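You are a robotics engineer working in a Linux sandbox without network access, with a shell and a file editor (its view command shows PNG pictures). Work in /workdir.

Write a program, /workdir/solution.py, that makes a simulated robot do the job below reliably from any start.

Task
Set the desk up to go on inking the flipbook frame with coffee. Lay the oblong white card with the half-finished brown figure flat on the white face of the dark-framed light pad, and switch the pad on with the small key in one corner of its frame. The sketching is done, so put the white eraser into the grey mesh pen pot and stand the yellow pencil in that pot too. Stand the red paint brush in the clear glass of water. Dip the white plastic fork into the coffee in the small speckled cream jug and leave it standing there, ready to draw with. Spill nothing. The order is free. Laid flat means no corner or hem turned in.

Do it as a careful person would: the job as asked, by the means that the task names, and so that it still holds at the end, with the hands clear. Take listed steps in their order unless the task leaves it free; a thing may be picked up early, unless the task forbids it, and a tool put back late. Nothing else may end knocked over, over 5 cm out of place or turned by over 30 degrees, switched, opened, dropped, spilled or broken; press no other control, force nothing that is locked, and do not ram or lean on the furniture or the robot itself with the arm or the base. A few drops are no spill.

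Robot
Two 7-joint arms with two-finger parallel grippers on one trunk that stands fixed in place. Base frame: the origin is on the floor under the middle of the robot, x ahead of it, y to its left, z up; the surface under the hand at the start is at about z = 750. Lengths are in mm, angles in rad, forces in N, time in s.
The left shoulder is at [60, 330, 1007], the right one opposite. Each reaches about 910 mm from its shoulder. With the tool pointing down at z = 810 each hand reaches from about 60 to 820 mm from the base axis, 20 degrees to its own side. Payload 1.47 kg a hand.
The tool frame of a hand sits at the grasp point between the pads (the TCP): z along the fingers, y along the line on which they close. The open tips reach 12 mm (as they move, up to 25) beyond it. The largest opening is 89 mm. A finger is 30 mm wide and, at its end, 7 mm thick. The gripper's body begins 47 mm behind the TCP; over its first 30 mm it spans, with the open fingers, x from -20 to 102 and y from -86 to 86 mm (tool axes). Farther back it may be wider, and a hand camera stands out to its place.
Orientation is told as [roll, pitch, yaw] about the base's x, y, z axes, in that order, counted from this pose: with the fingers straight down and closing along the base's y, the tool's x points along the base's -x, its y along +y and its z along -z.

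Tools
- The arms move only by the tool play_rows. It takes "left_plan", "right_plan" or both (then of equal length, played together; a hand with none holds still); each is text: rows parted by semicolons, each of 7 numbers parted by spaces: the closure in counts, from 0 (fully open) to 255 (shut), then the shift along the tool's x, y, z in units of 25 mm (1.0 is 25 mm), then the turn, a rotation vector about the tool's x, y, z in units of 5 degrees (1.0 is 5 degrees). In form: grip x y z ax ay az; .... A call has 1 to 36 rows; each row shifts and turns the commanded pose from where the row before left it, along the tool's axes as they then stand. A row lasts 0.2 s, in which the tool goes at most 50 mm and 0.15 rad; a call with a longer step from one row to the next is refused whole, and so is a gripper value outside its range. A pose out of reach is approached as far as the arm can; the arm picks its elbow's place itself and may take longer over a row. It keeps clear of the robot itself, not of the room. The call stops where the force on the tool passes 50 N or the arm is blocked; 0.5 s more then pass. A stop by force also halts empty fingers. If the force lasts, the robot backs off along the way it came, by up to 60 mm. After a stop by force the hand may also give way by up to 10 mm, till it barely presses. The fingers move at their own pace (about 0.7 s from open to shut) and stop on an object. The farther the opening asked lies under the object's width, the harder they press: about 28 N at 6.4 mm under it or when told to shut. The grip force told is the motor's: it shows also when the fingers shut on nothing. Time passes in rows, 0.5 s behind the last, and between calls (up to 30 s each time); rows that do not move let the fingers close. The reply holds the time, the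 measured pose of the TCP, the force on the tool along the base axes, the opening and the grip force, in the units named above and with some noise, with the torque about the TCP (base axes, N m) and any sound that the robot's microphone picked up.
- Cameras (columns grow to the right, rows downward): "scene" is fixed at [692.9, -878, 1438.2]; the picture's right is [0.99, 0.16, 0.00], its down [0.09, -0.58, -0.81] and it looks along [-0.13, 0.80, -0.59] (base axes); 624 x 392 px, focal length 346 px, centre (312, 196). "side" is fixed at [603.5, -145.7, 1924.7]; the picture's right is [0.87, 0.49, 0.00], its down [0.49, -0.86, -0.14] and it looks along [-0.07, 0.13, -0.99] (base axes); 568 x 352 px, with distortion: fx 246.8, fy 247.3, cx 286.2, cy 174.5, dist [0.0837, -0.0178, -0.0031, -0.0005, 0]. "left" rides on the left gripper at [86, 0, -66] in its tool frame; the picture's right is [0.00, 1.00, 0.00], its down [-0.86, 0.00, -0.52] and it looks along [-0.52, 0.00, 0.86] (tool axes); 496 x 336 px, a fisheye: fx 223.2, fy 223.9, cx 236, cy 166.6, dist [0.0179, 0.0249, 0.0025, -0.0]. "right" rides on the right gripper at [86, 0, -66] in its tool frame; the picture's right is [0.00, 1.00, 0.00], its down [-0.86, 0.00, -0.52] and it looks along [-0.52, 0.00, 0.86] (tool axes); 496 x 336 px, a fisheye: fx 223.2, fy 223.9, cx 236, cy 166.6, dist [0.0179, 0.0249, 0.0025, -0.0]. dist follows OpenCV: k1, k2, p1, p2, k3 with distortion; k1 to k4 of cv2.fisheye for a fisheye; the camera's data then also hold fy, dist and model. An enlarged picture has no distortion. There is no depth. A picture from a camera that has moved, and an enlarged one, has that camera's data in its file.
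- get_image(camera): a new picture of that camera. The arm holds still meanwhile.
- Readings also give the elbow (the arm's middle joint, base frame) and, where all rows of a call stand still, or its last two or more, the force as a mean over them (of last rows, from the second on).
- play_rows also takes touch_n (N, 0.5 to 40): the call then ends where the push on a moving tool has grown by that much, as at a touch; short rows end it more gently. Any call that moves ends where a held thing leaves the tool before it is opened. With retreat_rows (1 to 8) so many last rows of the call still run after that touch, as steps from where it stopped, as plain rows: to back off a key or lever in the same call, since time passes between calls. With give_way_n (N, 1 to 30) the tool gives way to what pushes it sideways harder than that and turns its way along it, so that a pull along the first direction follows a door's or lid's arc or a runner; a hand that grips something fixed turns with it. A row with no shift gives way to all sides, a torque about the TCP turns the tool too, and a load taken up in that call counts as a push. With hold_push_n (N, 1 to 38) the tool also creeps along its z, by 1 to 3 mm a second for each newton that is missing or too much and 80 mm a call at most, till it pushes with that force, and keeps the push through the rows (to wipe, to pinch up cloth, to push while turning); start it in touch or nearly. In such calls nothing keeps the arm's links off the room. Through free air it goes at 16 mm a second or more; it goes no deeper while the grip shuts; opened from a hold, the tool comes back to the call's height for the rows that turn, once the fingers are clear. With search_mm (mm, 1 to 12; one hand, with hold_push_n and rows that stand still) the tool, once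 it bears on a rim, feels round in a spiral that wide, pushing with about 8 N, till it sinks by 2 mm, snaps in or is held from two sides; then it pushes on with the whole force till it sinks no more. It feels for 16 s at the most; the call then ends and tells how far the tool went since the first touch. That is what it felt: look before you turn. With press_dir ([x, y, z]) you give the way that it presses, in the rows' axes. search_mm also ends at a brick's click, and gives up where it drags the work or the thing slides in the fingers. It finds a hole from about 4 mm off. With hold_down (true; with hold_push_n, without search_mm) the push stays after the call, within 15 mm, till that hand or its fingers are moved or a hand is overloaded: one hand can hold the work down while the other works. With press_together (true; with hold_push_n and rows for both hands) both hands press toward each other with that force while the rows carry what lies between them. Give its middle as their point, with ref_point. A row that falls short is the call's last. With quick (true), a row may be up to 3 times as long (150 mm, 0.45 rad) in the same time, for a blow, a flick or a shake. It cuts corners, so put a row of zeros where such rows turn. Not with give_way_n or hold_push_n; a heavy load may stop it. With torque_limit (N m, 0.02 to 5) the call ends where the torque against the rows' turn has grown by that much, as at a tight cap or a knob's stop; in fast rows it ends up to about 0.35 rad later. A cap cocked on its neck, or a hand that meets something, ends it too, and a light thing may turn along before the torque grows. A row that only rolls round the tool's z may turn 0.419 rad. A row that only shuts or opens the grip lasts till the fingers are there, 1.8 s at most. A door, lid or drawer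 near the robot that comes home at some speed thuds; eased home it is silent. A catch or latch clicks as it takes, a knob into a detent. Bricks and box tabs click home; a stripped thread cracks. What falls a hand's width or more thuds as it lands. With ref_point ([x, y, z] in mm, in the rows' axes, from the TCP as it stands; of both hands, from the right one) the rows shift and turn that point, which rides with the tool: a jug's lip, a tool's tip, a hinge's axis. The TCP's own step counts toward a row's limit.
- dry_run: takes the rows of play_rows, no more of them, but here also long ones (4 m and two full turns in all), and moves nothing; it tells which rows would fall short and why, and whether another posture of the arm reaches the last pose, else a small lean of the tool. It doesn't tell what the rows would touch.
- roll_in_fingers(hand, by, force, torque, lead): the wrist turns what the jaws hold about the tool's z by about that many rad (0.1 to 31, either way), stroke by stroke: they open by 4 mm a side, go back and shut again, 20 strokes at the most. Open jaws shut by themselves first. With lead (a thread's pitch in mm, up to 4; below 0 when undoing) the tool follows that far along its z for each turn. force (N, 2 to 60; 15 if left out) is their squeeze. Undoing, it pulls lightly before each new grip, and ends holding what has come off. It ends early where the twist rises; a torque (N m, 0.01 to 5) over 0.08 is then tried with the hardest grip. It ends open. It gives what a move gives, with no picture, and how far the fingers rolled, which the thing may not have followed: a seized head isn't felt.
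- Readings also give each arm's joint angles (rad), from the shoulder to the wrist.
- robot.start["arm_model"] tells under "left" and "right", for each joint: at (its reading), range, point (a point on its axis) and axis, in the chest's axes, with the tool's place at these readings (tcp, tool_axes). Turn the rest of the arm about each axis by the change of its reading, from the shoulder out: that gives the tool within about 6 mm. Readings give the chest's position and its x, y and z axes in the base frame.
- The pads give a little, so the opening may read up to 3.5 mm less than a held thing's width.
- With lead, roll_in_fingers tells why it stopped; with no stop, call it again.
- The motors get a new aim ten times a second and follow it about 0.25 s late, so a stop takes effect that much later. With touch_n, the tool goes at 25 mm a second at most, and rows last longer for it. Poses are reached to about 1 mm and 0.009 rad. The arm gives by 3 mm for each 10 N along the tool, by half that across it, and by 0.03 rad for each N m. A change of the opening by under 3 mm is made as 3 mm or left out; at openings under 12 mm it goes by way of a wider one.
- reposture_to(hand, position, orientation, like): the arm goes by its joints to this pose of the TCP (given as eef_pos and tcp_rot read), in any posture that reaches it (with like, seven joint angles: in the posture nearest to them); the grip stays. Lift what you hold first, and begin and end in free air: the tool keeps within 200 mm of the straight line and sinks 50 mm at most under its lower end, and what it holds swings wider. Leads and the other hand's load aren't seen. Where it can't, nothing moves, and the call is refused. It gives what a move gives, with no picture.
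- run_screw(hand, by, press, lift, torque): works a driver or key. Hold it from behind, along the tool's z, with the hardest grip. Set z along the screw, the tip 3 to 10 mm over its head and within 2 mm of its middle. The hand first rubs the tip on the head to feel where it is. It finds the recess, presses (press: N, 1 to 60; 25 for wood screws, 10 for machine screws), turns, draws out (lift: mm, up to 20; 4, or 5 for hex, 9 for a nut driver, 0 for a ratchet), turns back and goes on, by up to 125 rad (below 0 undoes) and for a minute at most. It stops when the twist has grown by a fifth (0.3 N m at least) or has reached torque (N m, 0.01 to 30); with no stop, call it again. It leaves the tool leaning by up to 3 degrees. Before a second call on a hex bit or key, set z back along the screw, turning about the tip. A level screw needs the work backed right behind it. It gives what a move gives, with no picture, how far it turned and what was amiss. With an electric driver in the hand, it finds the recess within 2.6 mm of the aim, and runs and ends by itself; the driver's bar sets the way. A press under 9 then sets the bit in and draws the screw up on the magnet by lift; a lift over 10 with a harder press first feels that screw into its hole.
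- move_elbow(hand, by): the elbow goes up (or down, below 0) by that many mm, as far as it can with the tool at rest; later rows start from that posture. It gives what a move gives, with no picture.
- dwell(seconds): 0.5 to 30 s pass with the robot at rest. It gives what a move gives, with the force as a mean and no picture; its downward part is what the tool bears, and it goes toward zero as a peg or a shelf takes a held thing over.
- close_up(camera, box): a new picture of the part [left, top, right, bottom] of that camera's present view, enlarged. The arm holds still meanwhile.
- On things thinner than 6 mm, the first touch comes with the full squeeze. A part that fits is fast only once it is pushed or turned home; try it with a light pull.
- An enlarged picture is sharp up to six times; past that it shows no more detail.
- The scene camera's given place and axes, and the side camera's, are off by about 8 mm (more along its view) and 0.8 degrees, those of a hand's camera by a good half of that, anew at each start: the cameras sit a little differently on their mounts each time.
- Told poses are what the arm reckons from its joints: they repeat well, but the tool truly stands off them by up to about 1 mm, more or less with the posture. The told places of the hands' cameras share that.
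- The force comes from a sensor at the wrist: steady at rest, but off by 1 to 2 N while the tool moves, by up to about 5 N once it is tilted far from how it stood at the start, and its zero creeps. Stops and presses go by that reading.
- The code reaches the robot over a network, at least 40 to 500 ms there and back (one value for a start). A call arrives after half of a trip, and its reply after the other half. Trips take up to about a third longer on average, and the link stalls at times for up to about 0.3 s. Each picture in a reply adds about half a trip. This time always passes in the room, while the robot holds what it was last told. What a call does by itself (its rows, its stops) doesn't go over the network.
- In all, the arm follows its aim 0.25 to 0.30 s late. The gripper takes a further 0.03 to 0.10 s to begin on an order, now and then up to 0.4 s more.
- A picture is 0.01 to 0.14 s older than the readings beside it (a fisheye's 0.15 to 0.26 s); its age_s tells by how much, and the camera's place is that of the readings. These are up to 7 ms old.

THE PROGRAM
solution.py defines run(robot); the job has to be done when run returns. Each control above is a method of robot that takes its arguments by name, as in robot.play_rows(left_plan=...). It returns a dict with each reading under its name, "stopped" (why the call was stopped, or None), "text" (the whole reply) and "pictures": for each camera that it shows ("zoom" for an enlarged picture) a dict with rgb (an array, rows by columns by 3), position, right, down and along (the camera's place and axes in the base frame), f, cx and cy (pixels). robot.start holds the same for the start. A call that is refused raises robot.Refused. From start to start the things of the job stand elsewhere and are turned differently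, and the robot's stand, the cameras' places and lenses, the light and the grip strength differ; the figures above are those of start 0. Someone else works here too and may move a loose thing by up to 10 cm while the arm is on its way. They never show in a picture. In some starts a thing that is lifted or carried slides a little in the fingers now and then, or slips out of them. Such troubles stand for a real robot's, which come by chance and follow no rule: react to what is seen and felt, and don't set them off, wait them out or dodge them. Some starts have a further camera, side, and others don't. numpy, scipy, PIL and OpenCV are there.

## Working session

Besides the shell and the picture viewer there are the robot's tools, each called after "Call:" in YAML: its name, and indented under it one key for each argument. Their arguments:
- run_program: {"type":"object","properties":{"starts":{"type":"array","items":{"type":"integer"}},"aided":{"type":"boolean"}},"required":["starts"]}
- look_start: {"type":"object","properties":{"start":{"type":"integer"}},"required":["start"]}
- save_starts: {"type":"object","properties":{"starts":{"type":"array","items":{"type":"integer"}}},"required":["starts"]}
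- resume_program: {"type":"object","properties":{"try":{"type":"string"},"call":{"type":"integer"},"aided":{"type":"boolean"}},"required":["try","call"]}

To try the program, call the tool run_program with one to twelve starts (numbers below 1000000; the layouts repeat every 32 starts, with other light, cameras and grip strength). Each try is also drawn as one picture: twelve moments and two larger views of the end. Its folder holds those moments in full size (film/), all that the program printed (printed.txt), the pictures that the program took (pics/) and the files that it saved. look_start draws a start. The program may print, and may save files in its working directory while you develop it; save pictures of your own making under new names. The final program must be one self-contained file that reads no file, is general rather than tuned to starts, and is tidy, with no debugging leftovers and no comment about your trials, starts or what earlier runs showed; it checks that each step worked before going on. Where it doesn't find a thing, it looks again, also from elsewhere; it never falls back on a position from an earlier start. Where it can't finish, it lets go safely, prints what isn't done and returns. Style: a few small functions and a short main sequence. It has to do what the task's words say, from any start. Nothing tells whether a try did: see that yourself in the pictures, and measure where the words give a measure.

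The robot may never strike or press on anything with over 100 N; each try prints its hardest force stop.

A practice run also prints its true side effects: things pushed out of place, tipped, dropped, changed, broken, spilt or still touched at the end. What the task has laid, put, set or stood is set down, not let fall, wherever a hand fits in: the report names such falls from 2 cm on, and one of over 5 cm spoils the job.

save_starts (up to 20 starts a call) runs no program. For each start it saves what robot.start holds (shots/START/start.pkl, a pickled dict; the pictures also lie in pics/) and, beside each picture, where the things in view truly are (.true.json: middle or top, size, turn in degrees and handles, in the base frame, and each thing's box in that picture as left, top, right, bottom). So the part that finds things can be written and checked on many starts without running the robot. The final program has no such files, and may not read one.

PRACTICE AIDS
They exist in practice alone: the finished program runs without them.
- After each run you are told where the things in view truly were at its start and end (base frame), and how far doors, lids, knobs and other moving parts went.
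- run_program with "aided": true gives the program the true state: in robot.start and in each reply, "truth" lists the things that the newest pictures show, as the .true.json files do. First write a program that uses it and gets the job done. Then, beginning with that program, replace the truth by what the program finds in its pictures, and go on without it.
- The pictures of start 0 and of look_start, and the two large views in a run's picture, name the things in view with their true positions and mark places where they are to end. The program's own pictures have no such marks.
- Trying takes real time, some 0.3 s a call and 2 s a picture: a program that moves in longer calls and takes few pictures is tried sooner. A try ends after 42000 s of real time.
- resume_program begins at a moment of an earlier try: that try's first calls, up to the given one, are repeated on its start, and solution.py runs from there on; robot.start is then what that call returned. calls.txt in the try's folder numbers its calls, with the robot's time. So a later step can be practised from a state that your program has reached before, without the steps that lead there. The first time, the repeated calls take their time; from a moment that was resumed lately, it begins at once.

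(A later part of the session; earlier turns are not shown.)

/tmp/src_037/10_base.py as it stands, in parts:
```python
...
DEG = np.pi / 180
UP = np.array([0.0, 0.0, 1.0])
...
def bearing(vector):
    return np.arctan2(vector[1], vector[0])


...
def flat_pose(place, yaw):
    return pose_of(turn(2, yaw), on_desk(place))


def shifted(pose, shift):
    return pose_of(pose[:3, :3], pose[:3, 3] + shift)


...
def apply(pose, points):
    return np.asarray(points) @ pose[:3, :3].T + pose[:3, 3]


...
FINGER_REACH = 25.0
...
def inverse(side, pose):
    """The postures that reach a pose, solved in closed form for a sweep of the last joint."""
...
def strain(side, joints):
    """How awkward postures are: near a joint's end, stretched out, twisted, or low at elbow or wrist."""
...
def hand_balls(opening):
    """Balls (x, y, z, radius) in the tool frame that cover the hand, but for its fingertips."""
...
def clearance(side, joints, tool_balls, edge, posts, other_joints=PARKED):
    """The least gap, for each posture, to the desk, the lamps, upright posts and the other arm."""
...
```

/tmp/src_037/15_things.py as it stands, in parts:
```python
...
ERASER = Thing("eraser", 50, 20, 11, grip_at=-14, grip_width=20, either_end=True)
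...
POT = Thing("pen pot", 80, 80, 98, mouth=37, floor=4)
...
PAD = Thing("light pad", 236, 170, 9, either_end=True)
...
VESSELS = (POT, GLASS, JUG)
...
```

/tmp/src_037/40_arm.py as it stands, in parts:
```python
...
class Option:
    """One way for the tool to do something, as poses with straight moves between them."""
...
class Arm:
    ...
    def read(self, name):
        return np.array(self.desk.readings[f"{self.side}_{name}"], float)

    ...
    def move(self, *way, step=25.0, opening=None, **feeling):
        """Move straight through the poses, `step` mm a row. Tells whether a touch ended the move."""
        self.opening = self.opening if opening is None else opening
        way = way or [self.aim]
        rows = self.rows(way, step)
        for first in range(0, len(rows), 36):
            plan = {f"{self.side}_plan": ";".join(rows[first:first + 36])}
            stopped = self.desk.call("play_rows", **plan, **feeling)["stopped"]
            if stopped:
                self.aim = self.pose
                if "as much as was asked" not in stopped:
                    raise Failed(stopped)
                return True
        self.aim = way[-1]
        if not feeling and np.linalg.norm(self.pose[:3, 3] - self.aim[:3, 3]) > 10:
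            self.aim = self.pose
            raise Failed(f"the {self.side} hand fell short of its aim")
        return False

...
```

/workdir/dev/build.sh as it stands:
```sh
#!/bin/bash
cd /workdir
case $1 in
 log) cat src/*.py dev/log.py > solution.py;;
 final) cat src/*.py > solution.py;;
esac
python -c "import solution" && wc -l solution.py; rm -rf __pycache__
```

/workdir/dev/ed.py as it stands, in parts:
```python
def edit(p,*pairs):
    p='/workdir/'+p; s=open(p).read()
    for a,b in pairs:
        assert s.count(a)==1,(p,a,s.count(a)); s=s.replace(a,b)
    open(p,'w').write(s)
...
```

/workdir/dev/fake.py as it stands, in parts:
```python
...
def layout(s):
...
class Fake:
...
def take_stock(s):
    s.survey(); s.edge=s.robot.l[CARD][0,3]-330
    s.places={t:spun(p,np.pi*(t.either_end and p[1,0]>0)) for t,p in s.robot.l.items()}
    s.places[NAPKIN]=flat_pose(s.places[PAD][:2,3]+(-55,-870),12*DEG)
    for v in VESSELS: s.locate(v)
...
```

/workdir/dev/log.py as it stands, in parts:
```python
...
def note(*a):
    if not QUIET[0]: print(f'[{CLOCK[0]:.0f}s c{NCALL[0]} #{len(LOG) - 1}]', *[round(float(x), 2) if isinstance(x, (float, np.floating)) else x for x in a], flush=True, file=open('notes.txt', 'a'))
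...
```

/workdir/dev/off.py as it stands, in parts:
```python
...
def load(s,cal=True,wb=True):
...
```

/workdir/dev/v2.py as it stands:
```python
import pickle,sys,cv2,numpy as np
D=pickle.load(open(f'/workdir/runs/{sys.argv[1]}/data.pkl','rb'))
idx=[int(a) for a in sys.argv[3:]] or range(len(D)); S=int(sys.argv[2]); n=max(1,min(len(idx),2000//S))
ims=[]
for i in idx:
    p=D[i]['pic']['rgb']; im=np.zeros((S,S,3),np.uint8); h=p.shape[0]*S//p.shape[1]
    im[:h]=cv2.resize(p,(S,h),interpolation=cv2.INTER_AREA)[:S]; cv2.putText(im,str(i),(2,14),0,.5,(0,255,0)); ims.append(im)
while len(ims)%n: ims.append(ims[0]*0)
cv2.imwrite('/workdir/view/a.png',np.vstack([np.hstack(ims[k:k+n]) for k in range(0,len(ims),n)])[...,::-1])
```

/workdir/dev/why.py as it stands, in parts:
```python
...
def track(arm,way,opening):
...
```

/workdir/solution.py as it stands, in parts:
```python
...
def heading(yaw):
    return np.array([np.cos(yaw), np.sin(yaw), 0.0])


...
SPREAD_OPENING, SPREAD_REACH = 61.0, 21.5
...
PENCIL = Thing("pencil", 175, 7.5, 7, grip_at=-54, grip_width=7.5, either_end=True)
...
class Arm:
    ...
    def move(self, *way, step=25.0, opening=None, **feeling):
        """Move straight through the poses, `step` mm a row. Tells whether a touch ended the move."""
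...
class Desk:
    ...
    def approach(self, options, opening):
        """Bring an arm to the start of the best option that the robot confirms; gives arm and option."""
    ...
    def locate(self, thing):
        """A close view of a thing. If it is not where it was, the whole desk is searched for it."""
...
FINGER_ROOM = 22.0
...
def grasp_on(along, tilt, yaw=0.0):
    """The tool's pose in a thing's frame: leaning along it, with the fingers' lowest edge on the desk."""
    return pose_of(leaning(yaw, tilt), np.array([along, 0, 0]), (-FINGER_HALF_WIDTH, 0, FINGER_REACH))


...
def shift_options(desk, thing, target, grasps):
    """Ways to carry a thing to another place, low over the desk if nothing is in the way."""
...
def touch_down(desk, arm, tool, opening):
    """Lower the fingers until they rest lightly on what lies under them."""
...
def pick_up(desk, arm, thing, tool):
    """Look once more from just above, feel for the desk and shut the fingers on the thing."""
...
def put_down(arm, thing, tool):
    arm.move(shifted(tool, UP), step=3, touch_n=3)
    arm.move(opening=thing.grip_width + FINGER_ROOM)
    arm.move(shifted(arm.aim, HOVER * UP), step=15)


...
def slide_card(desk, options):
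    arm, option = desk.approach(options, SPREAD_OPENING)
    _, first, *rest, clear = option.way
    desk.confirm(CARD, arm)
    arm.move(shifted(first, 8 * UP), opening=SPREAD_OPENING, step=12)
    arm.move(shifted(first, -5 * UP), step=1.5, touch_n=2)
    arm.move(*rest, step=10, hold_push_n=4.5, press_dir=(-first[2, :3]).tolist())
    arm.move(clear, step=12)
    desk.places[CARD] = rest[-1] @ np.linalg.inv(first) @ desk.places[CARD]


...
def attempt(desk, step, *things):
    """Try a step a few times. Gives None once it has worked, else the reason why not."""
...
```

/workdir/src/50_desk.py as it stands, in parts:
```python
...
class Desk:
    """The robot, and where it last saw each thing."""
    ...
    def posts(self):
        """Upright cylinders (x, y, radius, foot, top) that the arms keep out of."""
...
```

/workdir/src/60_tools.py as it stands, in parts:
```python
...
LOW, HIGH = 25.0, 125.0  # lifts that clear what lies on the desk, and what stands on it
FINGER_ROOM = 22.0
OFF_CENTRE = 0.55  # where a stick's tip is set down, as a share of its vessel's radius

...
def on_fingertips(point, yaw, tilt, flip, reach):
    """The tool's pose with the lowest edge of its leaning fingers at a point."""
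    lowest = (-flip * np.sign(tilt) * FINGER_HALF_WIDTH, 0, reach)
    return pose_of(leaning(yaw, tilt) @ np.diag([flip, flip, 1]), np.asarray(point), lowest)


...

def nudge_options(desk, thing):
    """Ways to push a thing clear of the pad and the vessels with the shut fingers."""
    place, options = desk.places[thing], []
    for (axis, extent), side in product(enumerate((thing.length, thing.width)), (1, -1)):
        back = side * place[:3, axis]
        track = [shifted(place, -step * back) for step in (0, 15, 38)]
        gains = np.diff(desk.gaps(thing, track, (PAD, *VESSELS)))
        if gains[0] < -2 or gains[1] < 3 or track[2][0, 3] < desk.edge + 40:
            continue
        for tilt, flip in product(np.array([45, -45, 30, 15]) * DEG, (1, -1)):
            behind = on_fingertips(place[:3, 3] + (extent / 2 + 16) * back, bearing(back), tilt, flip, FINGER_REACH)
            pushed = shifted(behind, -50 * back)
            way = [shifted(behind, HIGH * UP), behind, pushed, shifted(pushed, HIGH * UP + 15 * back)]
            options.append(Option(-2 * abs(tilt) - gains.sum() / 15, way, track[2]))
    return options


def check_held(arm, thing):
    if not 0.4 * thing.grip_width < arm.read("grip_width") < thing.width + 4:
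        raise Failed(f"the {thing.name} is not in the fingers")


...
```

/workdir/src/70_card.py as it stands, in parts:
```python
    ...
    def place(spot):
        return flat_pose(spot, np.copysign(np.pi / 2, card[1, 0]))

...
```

```bash
cd /workdir && python - <<'E'
exec(open('/workdir/dev/ed.py').read())
edit('src/60_tools.py',('''        for tilt, flip in product(np.array([45, -45, 30, 15]) * DEG, (1, -1)):
            behind = on_fingertips(place[:3, 3] + (extent / 2 + 16) * back, bearing(back), tilt, flip, FINGER_REACH)
            pushed = shifted(behind, -50 * back)
            way = [shifted(behind, HIGH * UP), behind, pushed, shifted(pushed, HIGH * UP + 15 * back)]
            options.append(Option(-2 * abs(tilt) - gains.sum() / 15, way, track[2]))
''','''        start = place[:3, 3] + (extent / 2 + 16) * back
        for (aside, tilt), flip in product(np.array(NUDGE_LEANS) * DEG, (1, -1)):
            behind = on_fingertips(start, bearing(back) + aside, tilt, flip, FINGER_REACH)
            pushed = shifted(behind, -50 * back)
            way = [shifted(behind, HIGH * UP), behind, pushed, shifted(pushed, HIGH * UP + 15 * back)]
            options.append(Option(aside - 2 * abs(tilt) - gains.sum() / 15, way, track[2]))
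'''),('''OFF_CENTRE = 0.55''','''NUDGE_LEANS = (0, 45), (0, -45), (0, 30), (0, 12), *product([90], (12, -12, 25, -25, 40, -40))  # heading, tilt
OFF_CENTRE = 0.55'''))
E
time python dev/t_land.py 0:480:4
```

```text
eraser 120 direct 95 nudge 14 failed 8 cpu max 29
    (12, 19, 'eraser', 'no arm can get there', ['bring eraser', 'nudge'], array([639., 424., -54.]), {'pen pot': 6}, 1)
    (32, 28, 'eraser', 'no arm can get there', ['bring eraser', 'nudge'], array([611., 247., 119.]), {'light pad': 58, 'pen pot': 44}, 1)
    (48, 4, 'eraser', 'no arm can get there', ['bring eraser', 'nudge'], array([589., 403.,  55.]), {'pen pot': 7}, 1)
    (104, 22, 'eraser', 'no arm can get there', ['bring eraser', 'nudge'], array([364., 331., -45.]), {'pen pot': 4}, 1)
    (140, 20, 'eraser', 'no arm can get there', ['bring eraser', 'nudge'], array([381., 583.,  38.]), {'pen pot': 13}, 1)
    (204, 23, 'eraser', 'no arm can get there', ['bring eraser', 'nudge'], array([ 768.,  474., -176.]), {}, 1)
    (384, 5, 'eraser', 'no arm can get there', ['bring eraser', 'nudge'], array([386., 254.,  23.]), {'pen pot': 4}, 1)
    (468, 2, 'eraser', 'no arm can get there', ['bring eraser', 'nudge'], array([507.,  58., 156.]), {'pen pot': 3}, 1)
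pencil 0 direct 0 nudge 0 failed 0 cpu max 0
fork 0 direct 0 nudge 0 failed 0 cpu max 0
brush 0 direct 0 nudge 0 failed 0 cpu max 0
real	3m12.795s
user	6m21.621s
sys	0m0.897s
```

```bash
cd /workdir && cat > /tmp/dbg.py <<'E'
exec(open('/workdir/dev/fake.py').read().split("if __name__")[0])
for s,(x,y,a) in [(19,(639,424,-54)),(28,(611,247,119)),(4,(589,403,55)),(22,(364,331,-45)),(20,(381,583,38)),(23,(768,474,-176)),(5,(386,254,23)),(2,(507,58,156))]:
    l=layout(s); l[ERASER]=p=flat_pose((x,y),a*DEG); d=Desk(Fake(l)); d.take_stock()
    O=nudge_options(d,ERASER)
    print(s,'edge',d.edge,'pot',l[POT][:2,3].round(),'pot in eraser frame',apply(np.linalg.inv(p),l[POT][:3,3])[:2].round(),len(O))
    out=[]
    for o in O:
        best=[]
        for k,pose in enumerate(o.way):
            J=inverse('left',pose); J=J[strain('left',J)<4] if len(J) else J
            best.append(clearance('left',J,hand_balls(0 if k else 89),d.edge,d.posts()).max() if len(J) else -99)
        out.append((round(min(best)),int(np.argmin(best))))
    print('   ',sorted(out)[::-1][:6])
E
python /tmp/dbg.py
```

```text
19 edge 280.0 pot [598. 384.] pot in eraser frame [  8. -57.] 40
    [(-11, 1), (-11, 1), (-22, 1), (-29, 2), (-29, 1), (-29, 1)]
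28 edge 380.0 pot [519. 221.] pot in eraser frame [22. 93.] 0
    []
4 edge 380.0 pot [558. 458.] pot in eraser frame [27. 57.] 40
    [(4, 1), (4, 1), (-3, 1), (-3, 1), (-10, 2), (-10, 2)]
22 edge 180.0 pot [413. 359.] pot in eraser frame [15. 54.] 40
    [(4, 2), (4, 2), (-3, 2), (-3, 2), (-13, 1), (-13, 1)]
20 edge 330.0 pot [425. 538.] pot in eraser frame [  7. -63.] 0
    []
23 edge 280.0 pot [645. 414.] pot in eraser frame [127.  51.] 40
    [(-24, 1), (-25, 1), (-35, 1), (-38, 1), (-38, 1), (-41, 1)]
5 edge 330.25 pot [371. 306.] pot in eraser frame [ 7. 54.] 20
    [(-23, 1), (-23, 1), (-31, 1), (-31, 1), (-33, 1), (-33, 1)]
2 edge 330.25 pot [505. 118.] pot in eraser frame [ 26. -54.] 40
    [(1, 1), (1, 1), (-6, 1), (-6, 1), (-13, 2), (-13, 2)]
```

```bash
cd /workdir && python - <<'E'
exec(open('/workdir/dev/ed.py').read())
s=open('src/60_tools.py').read()
a=s.index('def nudge_options'); b=s.index('def check_held')
s=s[:a]+'''def nudge_options(desk, thing):
    """Ways to push a thing clear of the pad and the vessels with the shut fingers."""
    place, options = desk.places[thing], []
    for (axis, extent), side in product(enumerate((thing.length, thing.width)), (1, -1)):
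        back = side * place[:3, axis]
        track = [shifted(place, -step * back) for step in (0, 15, 38)]
        gaps = desk.gaps(thing, track, (PAD, *VESSELS))
        if gaps.min() < min(gaps[0] - 2, 10) or track[-1][0, 3] < desk.edge + 40:
            continue
        for (aside, tilt), flip, offset in product(np.array(NUDGE_LEANS) * DEG, (1, -1), (0, 8, -8)):
            start = place[:3, 3] + (extent / 2 + 16) * back + offset * place[:3, 1 - axis]
            behind = on_fingertips(start, bearing(back) + aside, tilt, flip, FINGER_REACH)
            pushed = shifted(behind, -50 * back)
            way = [shifted(behind, HIGH * UP), behind, pushed, shifted(pushed, HIGH * UP + 15 * back)]
            options.append(Option(aside - 2 * abs(tilt) + abs(offset) / 8 - gaps[-1] / 8, way, track[-1]))
    return options


'''+s[b:]
open('src/60_tools.py','w').write(s)
E
time python dev/t_land.py 12,32,40,44,48,104,140,204,384,468
```

```text
eraser 10 direct 0 nudge 10 failed 3 cpu max 7
    (12, 19, 'eraser', 'no arm can get there', ['bring eraser', 'nudge'], array([639., 424., -54.]), {'pen pot': 6}, 2)
    (32, 28, 'eraser', 'the eraser does not come to stand in the pen pot', ['bring eraser', 'nudge', 'bring eraser', 'nudge', 'bring eraser', 'nudge', 'bring eraser', 'nudge', 'bring eraser', 'nudge'], array([611., 247., 119.]), {'light pad': 58, 'pen pot': 44}, 7)
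    (204, 23, 'eraser', 'no arm can get there', ['bring eraser', 'nudge'], array([ 768.,  474., -176.]), {}, 1)
pencil 0 direct 0 nudge 0 failed 0 cpu max 0
fork 0 direct 0 nudge 0 failed 0 cpu max 0
brush 0 direct 0 nudge 0 failed 0 cpu max 0
real	0m24.806s
user	0m48.145s
sys	0m0.495s
```

```bash
cd /workdir && sed -n 96,103p runs/037_start75/calls.txt | tr '\n' ';'; cat > dev/stage.py <<'E'

def put(desk, thing, target):
    desk.locate(thing); op = thing.grip_width + FINGER_ROOM
    grasps = [(t, grasp_on(0, t, y)) for t in np.array([5, 20, 35]) * DEG for y in (0, np.pi)]
    arm, option = desk.approach(shift_options(desk, thing, target, grasps), op)
    _, start, *carry, end, _ = option.way
    pick_up(desk, arm, thing, start); arm.move(*carry, step=15); put_down(arm, thing, end); desk.places[thing] = target

def shove(desk, thing, yaw, dist, opening):
    desk.locate(thing); p = desk.places[thing]; options = []
    for tilt, flip in product(np.array([10, 25, 40]) * DEG, (1, -1)):
        a = on_fingertips(p[:3, 3] - 28 * heading(yaw), yaw + np.pi, -tilt, flip, FINGER_REACH if opening < 40 else SPREAD_REACH)
        if tilt < 0.6: a = shifted(a, -22 * heading(yaw))
        b = shifted(a, (dist + 18) * heading(yaw)); options.append(Option(-tilt, [shifted(a, HIGH * UP), a, b, shifted(b, HIGH * UP - 10 * heading(yaw))]))
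    arm, option = desk.approach(options, opening); _, a, b, c = option.way
    touch_down(desk, arm, a, opening); arm.move(shifted(arm.aim, 1.5 * UP)); arm.move(shifted(arm.aim, (b - a)[:3, 3]), step=2, touch_n=1.5); arm.move(shifted(arm.aim, -8 * heading(yaw)), c, step=10)
    desk.places[thing] = shifted(p, dist * heading(yaw))

def run(robot):
    desk = Desk(robot)
    try:
        desk.take_stock(); experiment(desk)
    finally: pickle.dump(LOG, open('data.pkl', 'wb'))
E
dev/build.sh log; cat dev/stage.py >> solution.py; cat >> solution.py <<'E'

def experiment(desk):
    pad, pot = desk.places[PAD][:2, 3], desk.places[POT][:2, 3]
    desk.locate(PAD); desk.locate(ERASER); note('=== leaning eraser', attempt(desk, bring_within_reach, ERASER))
    note('=== stage', attempt(desk, put, ERASER, flat_pose(pot + (-135, 0), -np.pi / 2)), attempt(desk, shove, ERASER, 0, 55, 20))
    note('=== eraser by pot', attempt(desk, stow, ERASER))
    note('=== stage', attempt(desk, put, PENCIL, flat_pose(pad + (-85 - 35, -10), -np.pi / 2)), attempt(desk, shove, PENCIL, 0, 35, 61))
    note('=== pencil by pad', attempt(desk, stow, PENCIL))
E
```

```text
96 222.3 s play_rows;97 223.8 s dwell;98 224.4 s close_up;99 227.2 s reposture_to;100 228.7 s dwell;101 229.2 s close_up;102 235.4 s reposture_to;103 235.9 s dry_run;1621 solution.py
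```

Call:
resume_program:
  try: "037_start75"
  call: 101

```text
start 75: the program ran to its end; ended at 677 s after 223 calls; force stops 0; side effects: none; picture: runs/038_start75/film.png
truly, at the start (base frame, mm): half-inked card middle [710.0, -72.0, 750.0], its own corners [[660.0, 3.0, 750.0], [664.0, -149.0, 750.0], [760.0, -147.0, 750.0], [757.0, 6.0, 750.0]], 100% lying open; light pad face top [775.0, 170.0, 759.0], turned -90.0 degrees; eraser middle [634.0, -114.0, 755.0], turned -71.0 degrees; pen pot middle [695.0, 359.0, 799.0], turned -46.0 degrees; pencil middle [600.0, -18.0, 754.0], turned 10.0 degrees; paint brush middle [796.0, -412.0, 753.0], turned -157.0 degrees; rinsing glass middle [726.0, -278.0, 796.0], turned -2.0 degrees; stained plastic fork middle [582.0, -366.0, 756.0], turned -86.0 degrees; small coffee jug middle [841.0, -149.0, 790.0], turned -143.0 degrees
truly, at the end (base frame, mm): half-inked card middle [710.0, -72.0, 750.0], its own corners [[660.0, 3.0, 750.0], [664.0, -149.0, 750.0], [760.0, -147.0, 750.0], [757.0, 6.0, 750.0]], 100% lying open; light pad face top [775.0, 170.0, 759.0], turned -90.0 degrees; eraser middle [694.0, 367.0, 770.0], turned -91.0 degrees; pen pot middle [694.0, 357.0, 799.0], turned -46.0 degrees; pencil middle [692.0, 372.0, 826.0], turned 91.0 degrees; paint brush middle [796.0, -412.0, 753.0], turned -157.0 degrees; rinsing glass middle [726.0, -278.0, 796.0], turned -2.0 degrees; stained plastic fork middle [582.0, -366.0, 756.0], turned -86.0 degrees; small coffee jug middle [841.0, -149.0, 790.0], turned -143.0 degrees; lens flap middle [917.0, 450.0, 1081.0], turned to 0.0 degrees (shut 0.0, open 150.0); camera power dial middle [922.0, 478.0, 1165.0], turned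 to 0.0 degrees (shut 0.0, open 60.0); camera carriage middle [958.0, 449.0, 1131.0], slid to -0.1 (shut -160.0, open 40.0); light pad middle [775.0, 170.0, 754.0], turned -90.0 degrees; frame camera middle [950.0, 450.0, 993.0], turned -90.0 degrees
truly, parts that move: lens flap turns from 0 (shut) to 150 (open) degrees: 0 at the start, 0 to 0 on the way, 0 at the end; camera power dial turns from 0 (shut) to 60 (open) degrees: 0 at the start, 0 to 0 on the way, 0 at the end; camera carriage slides from -160 (shut) to 40 (open) mm: -0.1 at the start, -0.1 to -0.1 on the way, -0.1 at the end; key lamp switch turns from -8 (shut) to 8 (open) degrees: 8 at the start, 8 to 8 on the way, 8 at the end; green clip tab turns from 0 (shut) to 32 (open) degrees: -0 at the start, -0 to -0 on the way, -0 at the end; light pad power key slides from 0 (shut) to 2 (open) mm: -0 at the start, -0 to -0 on the way, -0 at the end; fill lamp switch turns from -8 (shut) to 8 (open) degrees: 8 at the start, 8 to 8 on the way, 8 at the end
```

```bash
cd /workdir && grep -v "guess" runs/038_start75/notes.txt | cut -c1-140 | tail -n +5; python - <<'E'
import pickle,os
D=pickle.load(open('/workdir/runs/038_start75/data.pkl','rb'))
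I=[str(i) for i,d in enumerate(D) if d['tag'][1][0]=='locate' and d['tag'][1][1] in('eraser','pencil') and d['tag'][0][0]=='look_at']
os.system('python /workdir/dev/v2.py 038_start75 330 '+' '.join(I))
E
```

```text
[274s c29 #9] find glass take_stock 0.21 [ 725.4 -279.     2.5] 
[274s c29 #9] find jug take_stock 0.23 [ 850.6 -141.  -146.1] 
[274s c29 #9] find eraser take_stock 0.38 [679.4 223.6 -92. ] 
[274s c29 #9] find pencil take_stock 0.35 [ 603.   -18.6 -171. ] 
[274s c29 #9] find fork take_stock 0.92 [ 581.4 -368.4   93.4] 
[274s c29 #9] find brush take_stock 0.71 [ 796.6 -412.    22. ] 
[312s c33 #10] find pen pot locate 0.7 [693.8 358.    3.4] 
[320s c37 #11] find glass locate 0.41 [ 721.4 -280.    -1.3] 
[324s c40 #12] find jug locate 0.68 [ 851.  -142.6 -146.2] 
[324s c40 #12] edge 380.0 pad-395 379.0 [(array([ 1.6, -3. , -1.4]), array([100. , 101.2, 101.1])), (array([ 1.3,  1.5, -1.4]), array([105.6
[332s c44 #13] find light pad locate 0.92 [773.4 168.4  90. ] 
[338s c47 #14] find eraser locate 0.6 [677.4 223.6 -92.9] 
[343s c49 #14] PLAN ('push_along', 'eraser') left tilt 45.0 pen -6.29 [ 0.2  0.5  0.1  1.7  2.2 -0.3 -2. ]
[345s c51 #15] find eraser confirm 0.64 [680.8 224.6  88.2] 
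[350s c52 #15]   move touch_down  [ 1.4 -0.   0.7] F [ 0.6  0.2 -0.7] w 0.0
[352s c53 #15]   move touch_down  [0.9 0.1 1.2] F [ 0.5  0.4 -0.5] w 0.0
[361s c60 #15]   settle 9.01
[373s c62 #15] === leaning eraser None
[381s c66 #16] find eraser locate 0.89 [638.8 224.9  88.2] 
[385s c68 #16] PLAN ('put', 'eraser') left tilt 5.0 pen 0.34 [ 0.2  0.5  0.   1.7  0.1  0.9 -1.5]
[388s c70 #17] find eraser confirm 0.82 [639.4 226.9  87.3] 
[393s c72 #17]   move touch_down  [ 0.7 -0.4  0.2] F [ 0.2  0.  -0.2] w 41.6
[404s c81 #17]   settle -0.7
[406s c82 #17]   move pick_up  [ 0.4 -0.4  2.7] F [-1.5  0.3  4.3] w 18.8
[413s c84 #17]   move put_down  [ 0.7 -0.   0.4] F [ 0.1  0.1 -0.4] w 18.8
[423s c90 #18] find eraser locate 0.88 [557.8 355.6 -90.2] 
[429s c92 #18] PLAN ('shove', 'eraser') left tilt 10.0 pen -0.17 [ 0.4  0.4 -0.7  1.7 -2.7 -0.9 -0.4]
[435s c94 #18]   move touch_down  [0.6 0.8 0.1] F [ 0.4  0.2 -0.2] w 20.0
[444s c101 #18]   settle 0.96
[448s c103 #18]   move shove touch [-66.6   1.3  -0. ] F [ 0.   0.1 -0.3] w 20.0
[452s c104 #18] === stage None None
[459s c108 #19] find pen pot locate 0.68 [694.2 358.   -5.3] 
[459s c108 #19] is_home eraser False
[464s c111 #20] find eraser locate 0.86 [597.4 434.   90.1] 
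[468s c114 #21] find eraser locate 0.89 [597.4 434.  -89.5] 
[474s c116 #21] PLAN ('carry_home', 'eraser') left tilt 60.0 pen 0.19 [-0.8  0.9  0.3  1.4  0.6  1.5 -2.3]
[476s c118 #22] find eraser confirm 0.88 [598.4 438.   90.5] 
[481s c120 #22]   move touch_down  [-0.2 -0.2  0. ] F [ 0.2  0.  -1. ] w 41.6
[492s c128 #22]   settle -0.72
[494s c129 #22]   move pick_up  [-0.2  0.3  1.2] F [-3.5  0.2  5.1] w 18.8
[500s c132 #23] find pen pot confirm 0.61 [694.2 359.6   2.4] 
[508s c133 #23]   move set_eraser_in  [ 0.6 -0.6 -0.6] F [ 0.2  0.4 -0.3] w 18.8
[510s c134 #23]   move set_eraser_in  [ 0.6 -0.4 -1. ] F [ 0.2  0.1 -0.2] w 18.4
[521s c140 #24] find pen pot locate 0.71 [692.8 358.   -1.6] 
[521s c140 #24] is_home eraser True
[521s c140 #24] === eraser by pot None
[527s c143 #25] find pencil locate 0.62 [ 601.   -20.6 -170.7] 
[533s c145 #25] PLAN ('put', 'pencil') left tilt 5.0 pen 0.34 [ 0.5  0.8  0.1  1.3  0.   1.1 -2.4]
[535s c147 #26] find pencil confirm 0.54 [ 604.4  -16.2 -170.7] 
[540s c149 #26]   move touch_down  [ 0.4 -0.3 -0. ] F [ 0.1  0.1 -0.1] w 30.0
[551s c157 #26]   settle 0.06
[553s c158 #26]   move pick_up  [ 1.3 -0.2  1.9] F [0.1 0.9 4.3] w 7.2
[560s c160 #26]   move put_down  [ 0.3 -0.7  0.2] F [ 0.2 -0.3  0.8] w 7.2
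[569s c166 #27] find pencil locate 0.68 [654.  154.  -89.8] 
[574s c168 #27] PLAN ('shove', 'pencil') left tilt 40.0 pen -0.7 [ 0.7  0.4 -0.2  1.8  2.4 -0.4 -2. ]
[580s c170 #27]   move touch_down  [-0.3 -1.4  0.6] F [ 0.4  0.4 -0.3] w 60.8
[595s c181 #27]   settle -2.39
[598s c183 #27]   move shove touch [-50.3  -1.7  -0.1] F [-0.2  1.   0.4] w 60.8
[602s c184 #27] === stage None None
[609s c188 #28] find pen pot locate 0.74 [692.8 358.4  -0.4] 
[609s c188 #28] is_home pencil False
[613s c191 #29] find pencil locate 0.62 [655.6 156.6 -89.7] 
[617s c194 #30] find pencil locate 0.68 [654.  154.  -89.8] 
[625s c196 #30] PLAN ('carry_home', 'pencil') left tilt 28.0 pen 1.85 [ 0.2  0.6 -0.1  1.7  0.7  1.  -1.9]
[627s c198 #31] find pencil confirm 0.7 [655.6 156.4 -89.8] 
[632s c200 #31]   move touch_down  [ 0.7 -0.2  0.3] F [-0.2  0.4 -0.4] w 29.6
[641s c207 #31]   settle 0.28
[643s c208 #31]   move pick_up  [0.4 0.3 0.9] F [-1.6  0.8  2.8] w 8.0
[649s c211 #32] find pen pot confirm 0.01 [660.  432.6   2. ] 
[658s c213 #32]   move stand_in  [ 0.3  1.3 -1.2] F [-0.3  0.7  0.4] w 8.0
[660s c214 #32]   move stand_in touch [ 0.7  2.1 10. ] F [0.  1.1 1. ] w 8.0
[662s c216 #33] find pen pot confirm 0.26 [691.4 365.4 176.3] 
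[666s c217 #33]   move stand_in  [-0.4 -0.6  0.2] F [-0.3  0.3  0.3] w 7.2
[676s c223 #34] find pen pot locate 0.5 [692.8 355.8   0.7] 
[676s c223 #34] is_home pencil True
[676s c223 #34] === pencil by pad None
```

View /workdir/view/a.png

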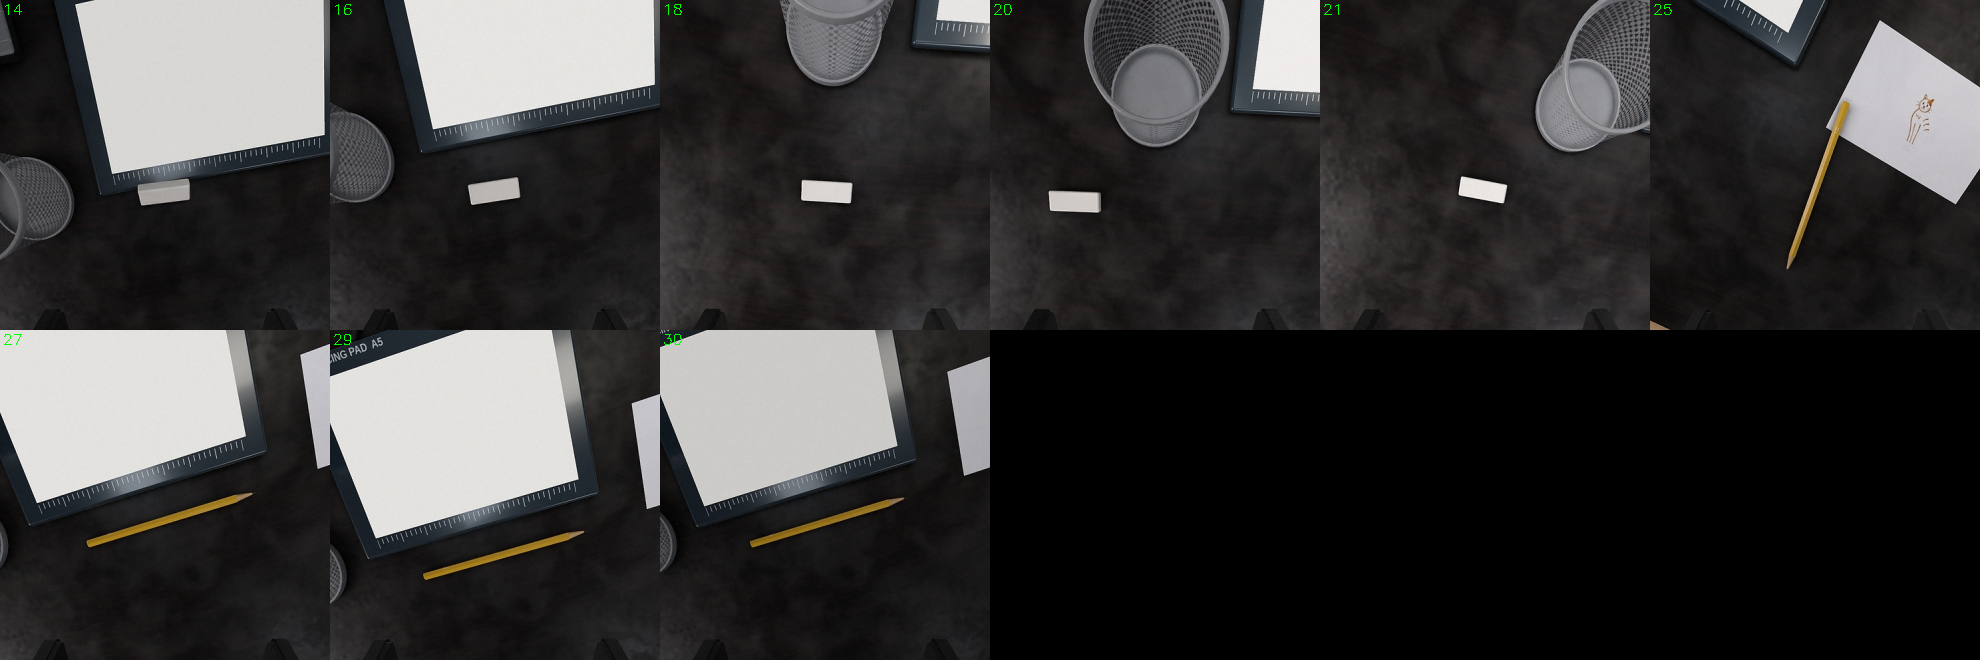

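```bash
cd /workdir && sed -i 's/, step=2, touch_n=1.5)/, step=2)/; s/b = shifted(a, (dist + 18) \* heading(yaw))/b = shifted(a, (dist + 18 + 22 * (tilt < 0.6)) * heading(yaw))/; s/np.array(\[10, 25, 40\]) \* DEG/np.array([40, 50]) * DEG/' dev/stage.py && dev/build.sh log; cat dev/stage.py >> solution.py; cat >> solution.py <<'E'

def experiment(desk):
    desk.locate(PAD); pad, pot = desk.places[PAD][:2, 3], desk.places[POT][:2, 3]
    note('=== stage', attempt(desk, put, ERASER, flat_pose(pot + (-135, 0), -np.pi / 2)), attempt(desk, shove, ERASER, 0, 70, 20))
    note('=== eraser by pot', attempt(desk, stow, ERASER))
    note('=== stage', attempt(desk, put, PENCIL, flat_pose(pad + (-85 - 35, -10), -np.pi / 2)), attempt(desk, shove, PENCIL, 0, 33, 61))
    note('=== pencil by pad', attempt(desk, stow, PENCIL))
E
sed -n 213,216p runs/038_start75/calls.txt
```

```text
1621 solution.py
213 466.2 s reposture_to
214 467.8 s dwell
215 468.4 s close_up
216 474.0 s reposture_to
```

Call:
resume_program:
  try: "038_start75"
  call: 215

```text
start 75: the program ran to its end; ended at 1060 s after 288 calls; force stops 0; side effects: none; picture: runs/039_start75/film.png
truly, at the start (base frame, mm): half-inked card middle [710.0, -72.0, 750.0], its own corners [[660.0, 3.0, 750.0], [664.0, -149.0, 750.0], [760.0, -147.0, 750.0], [757.0, 6.0, 750.0]], 100% lying open; light pad face top [775.0, 170.0, 759.0], turned -90.0 degrees; eraser middle [634.0, -114.0, 755.0], turned -71.0 degrees; pen pot middle [695.0, 359.0, 799.0], turned -46.0 degrees; pencil middle [600.0, -18.0, 754.0], turned 10.0 degrees; paint brush middle [796.0, -412.0, 753.0], turned -157.0 degrees; rinsing glass middle [726.0, -278.0, 796.0], turned -2.0 degrees; stained plastic fork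 middle [582.0, -366.0, 756.0], turned -86.0 degrees; small coffee jug middle [841.0, -149.0, 790.0], turned -143.0 degrees
truly, at the end (base frame, mm): half-inked card middle [710.0, -72.0, 750.0], its own corners [[660.0, 3.0, 750.0], [664.0, -149.0, 750.0], [760.0, -147.0, 750.0], [757.0, 6.0, 750.0]], 100% lying open; light pad face top [775.0, 170.0, 759.0], turned -90.0 degrees; eraser middle [696.0, 368.0, 759.0], turned -89.0 degrees; pen pot middle [695.0, 358.0, 799.0], turned -45.0 degrees; pencil middle [687.0, 343.0, 828.0], turned 59.0 degrees; paint brush middle [796.0, -412.0, 753.0], turned -157.0 degrees; rinsing glass middle [726.0, -278.0, 796.0], turned -2.0 degrees; stained plastic fork middle [582.0, -366.0, 756.0], turned -86.0 degrees; small coffee jug middle [841.0, -149.0, 790.0], turned -143.0 degrees; lens flap middle [917.0, 450.0, 1081.0], turned to 0.0 degrees (shut 0.0, open 150.0); camera power dial middle [922.0, 478.0, 1165.0], turned to 0.0 degrees (shut 0.0, open 60.0); camera carriage middle [958.0, 449.0, 1131.0], slid to -0.1 (shut -160.0, open 40.0); light pad middle [775.0, 170.0, 754.0], turned -90.0 degrees; frame camera middle [950.0, 450.0, 993.0], turned -90.0 degrees
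truly, parts that move: light pad power key slides from 0 (shut) to 2 (open) mm: -0 at the start, -0 to -0 on the way, -0 at the end; lens flap turns from 0 (shut) to 150 (open) degrees: 0 at the start, 0 to 0 on the way, 0 at the end; camera power dial turns from 0 (shut) to 60 (open) degrees: 0 at the start, 0 to 0 on the way, 0 at the end; camera carriage slides from -160 (shut) to 40 (open) mm: -0.1 at the start, -0.1 to -0.1 on the way, -0.1 at the end; key lamp switch turns from -8 (shut) to 8 (open) degrees: 8 at the start, 8 to 8 on the way, 8 at the end; green clip tab turns from 0 (shut) to 32 (open) degrees: -0 at the start, -0 to -0 on the way, -0 at the end
Setback: stopped in row 6 (left hand): the held thing left the tool; the commanded pose is now the measured one
Setback: the right hand fell short of its aim
```

```bash
cd /workdir; grep -E "PLAN|===|FAILED|short|settle|(eraser|pencil) locate" runs/039_start75/notes.txt | cut -c1-170; python - <<'E'
import pickle,os
D=pickle.load(open('/workdir/runs/039_start75/data.pkl','rb'))
I=[str(i) for i,d in enumerate(D) if d['tag'][1][0]=='locate' and d['tag'][1][1] in('eraser','pencil') and d['tag'][0][0]=='look_at']
os.system('python /workdir/dev/v2.py 039_start75 280 '+' '.join(I))
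E
```

```text
[581s c47 #14] find eraser locate 0.9 [598.6 434.4 -89.5] 
[585s c49 #14] PLAN ('put', 'eraser') left tilt 5.0 pen 0.34 [-0.   0.4 -0.2  1.9 -0.   0.8  1.4]
[604s c62 #15]   settle -0.63
[608s c64 #15] FAILED move stopped in row 6 (left hand): the held thing left the tool; the commanded pose is now the measured one
[620s c69 #16] find eraser locate 0.89 [595.2 429.  -91.1] 
[624s c71 #16] PLAN ('put', 'eraser') left tilt 5.0 pen 0.34 [-0.1  0.4 -0.1  1.9 -0.   0.8  1.4]
[642s c84 #17]   settle -0.5
[660s c93 #18] find eraser locate 0.89 [558.8 355.   89.8] 
[667s c97 #18] PLAN ('shove', 'eraser') left tilt 50.0 pen -0.87 [ 1.9  0.6 -1.8  2.6  2.2  0.4 -1.8]
[682s c105 #18]   settle 0.94
[698s c109 #18] === stage None None
[709s c116 #20] find eraser locate 0.88 [632.2 356.   89.8] 
[716s c118 #20] PLAN ('push_along', 'eraser') left tilt 40.0 pen -1.73 [-0.1  0.3  0.2  1.9  2.6 -0.3 -2.6]
[735s c130 #21]   settle -0.08
[754s c139 #23] find eraser locate 0.89 [632.9 396.   89.6] 
[761s c141 #23] PLAN ('carry_home', 'eraser') left tilt 60.0 pen 0.2 [-0.6  0.9  0.2  1.3  0.7  1.6 -2.3]
[777s c152 #24]   settle -0.54
[806s c164 #26] === eraser by pot None
[811s c167 #27] find pencil locate 0.61 [ 602.   -21.  -170.8] 
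[818s c169 #27] PLAN ('put', 'pencil') left tilt 5.0 pen 0.34 [ 0.6  0.8  0.   1.3  0.1  1.1 -2.4]
[835s c181 #28]   settle 0.56
[853s c190 #29] find pencil locate 0.68 [650.4 153.4 -90.2] 
[858s c192 #29] PLAN ('shove', 'pencil') left tilt 50.0 pen -0.87 [ 0.   0.2  0.3  2.2 -1.9  0.3  2.1]
[880s c206 #29]   settle -2.86
[892s c209 #29] === stage None None
[903s c216 #31] find pencil locate 0.68 [679.4 152.4 -90.1] 
[910s c219 #31] PLAN ('push_along', 'pencil') right tilt 45.0 pen -6.96 [ 0.6  0.9  0.2  1.1 -1.   0.7  1.4]
[928s c229 #32]   settle 8.51
[939s c231 #32] FAILED move the right hand fell short of its aim
[952s c238 #34] find pencil locate 0.67 [669.  153.4 -90.2] 
[958s c240 #34] PLAN ('push_along', 'pencil') left tilt 45.0 pen -8.25 [ 0.6  0.6 -0.1  1.6  2.3 -0.4 -1.9]
[974s c250 #35]   settle 9.39
[998s c259 #37] find pencil locate 0.67 [629.4 153.5 -90.1] 
[1007s c261 #37] PLAN ('carry_home', 'pencil') left tilt 42.0 pen 1.22 [ 0.7  1.1 -0.3  0.9 -0.4  1.6  2.2]
[1023s c272 #38]   settle 0.68
[1059s c288 #41] === pencil by pad None
```

View /workdir/view/a.png

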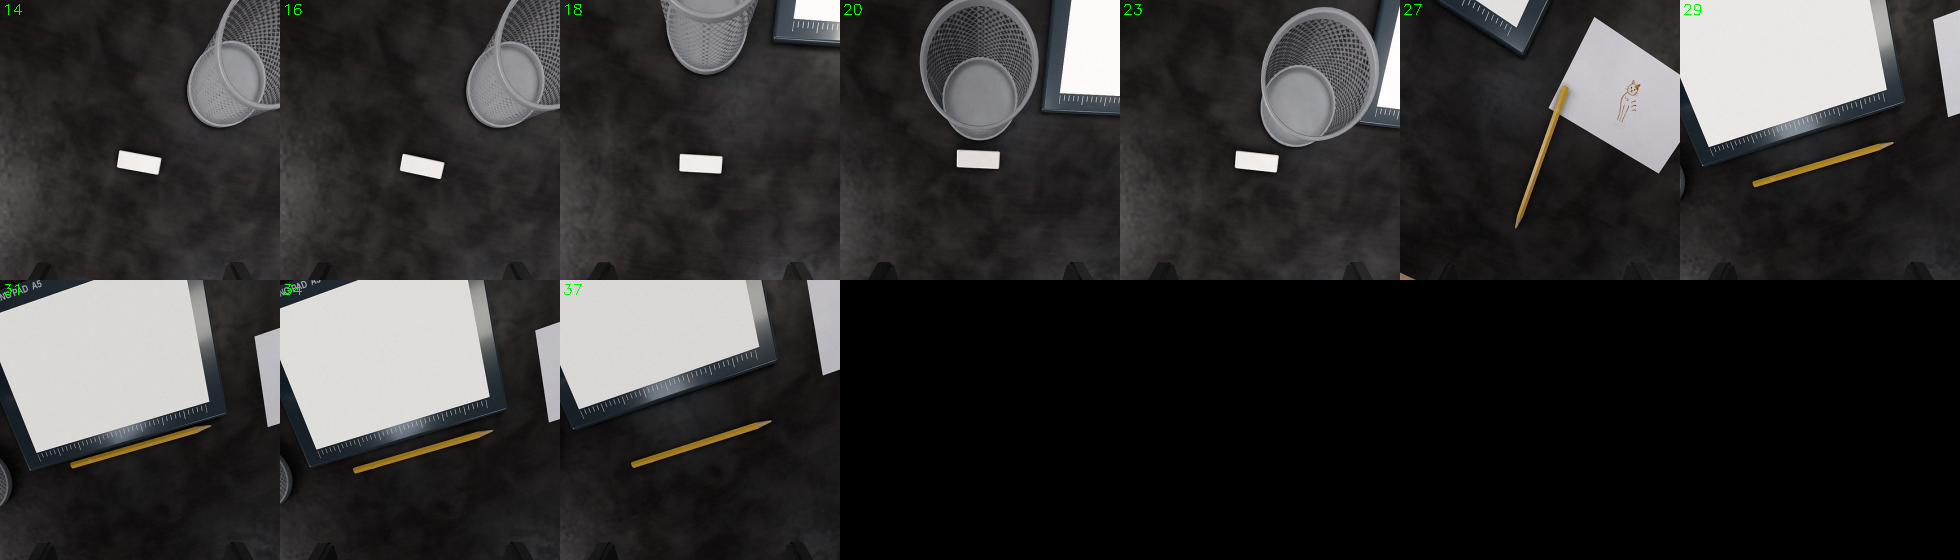

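```bash
cd /workdir && python - <<'E'
exec(open('/workdir/dev/ed.py').read())
if 'hold_push_n' not in open('src/40_arm.py').read():
    edit('src/40_arm.py',('''        self.aim = way[-1]
''','''        self.aim = self.pose if "hold_push_n" in feeling else way[-1]
'''))
E
dev/build.sh final; awk 'length>120{print FILENAME": "FNR}' solution.py; export OMP_NUM_THREADS=1 OPENBLAS_NUM_THREADS=1; (python dev/fake.py 0:16 > /tmp/f1.txt 2>&1 &  python dev/fake.py 16:33 > /tmp/f2.txt 2>&1; wait); cat /tmp/f1.txt /tmp/f2.txt | cut -c1-130 | grep -v "\[\]$"; cat /tmp/f1.txt /tmp/f2.txt | wc -l
```

```text
1562 solution.py
0 [660. -20.] calls 165 rad 73 cpu 25 ['bring brush x1']
1 [660. -20.] calls 147 rad 80 cpu 28 ['bring brush x1']
2 [660.2 -70.5] calls 156 rad 85 cpu 25 ['bring eraser x1', 'bring fork x1']
3 [660. -20.] calls 144 rad 72 cpu 22 ['bring brush x1']
5 [660.2 -70.8] calls 149 rad 78 cpu 25 ['bring brush x1']
6 [660. -20.] calls 141 rad 76 cpu 28 ['bring brush x1']
8 [660. -70.] calls 161 rad 86 cpu 22 ['bring brush x1']
9 [709.8 -20.2] calls 161 rad 74 cpu 25 ['bring brush x1']
11 [710.2 -71.8] calls 147 rad 78 cpu 21 ['bring fork x1']
12 [560. -20.] calls 151 rad 76 cpu 30 ['bring brush x1']
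13 [610. -20.] calls 180 rad 97 cpu 20 ['lift_ pen pot x1', 'bring fork x1']
15 [610.5 -20.5] calls 156 rad 80 cpu 20 ['bring brush x2', 'rake_ brush x1']
18 [660. -70.] calls 168 rad 88 cpu 19 ['bring brush x1']
20 [660.  30.] calls 149 rad 73 cpu 22 ['bring brush x1']
22 [510. -70.] calls 191 rad 112 cpu 37 ['bring brush x2', 'rake_ brush x1']
25 [660.  30.] calls 168 rad 71 cpu 19 ['bring fork x1']
26 [660. -20.] calls 160 rad 80 cpu 29 ['bring eraser x1']
27 [660.  30.] calls 175 rad 102 cpu 27 ['bring brush x1']
29 [660.  30.] calls 195 rad 92 cpu 22 ['lift_ pen pot x1', 'bring fork x1', 'bring brush x1']
30 [660.  30.] calls 165 rad 66 cpu 28 ['bring brush x1', 'bring fork x1']
31 [510.  30.] calls 182 rad 106 cpu 30 ['bring brush x1']
32 [510.  30.] calls 180 rad 105 cpu 26 ['bring brush x1']
33
```

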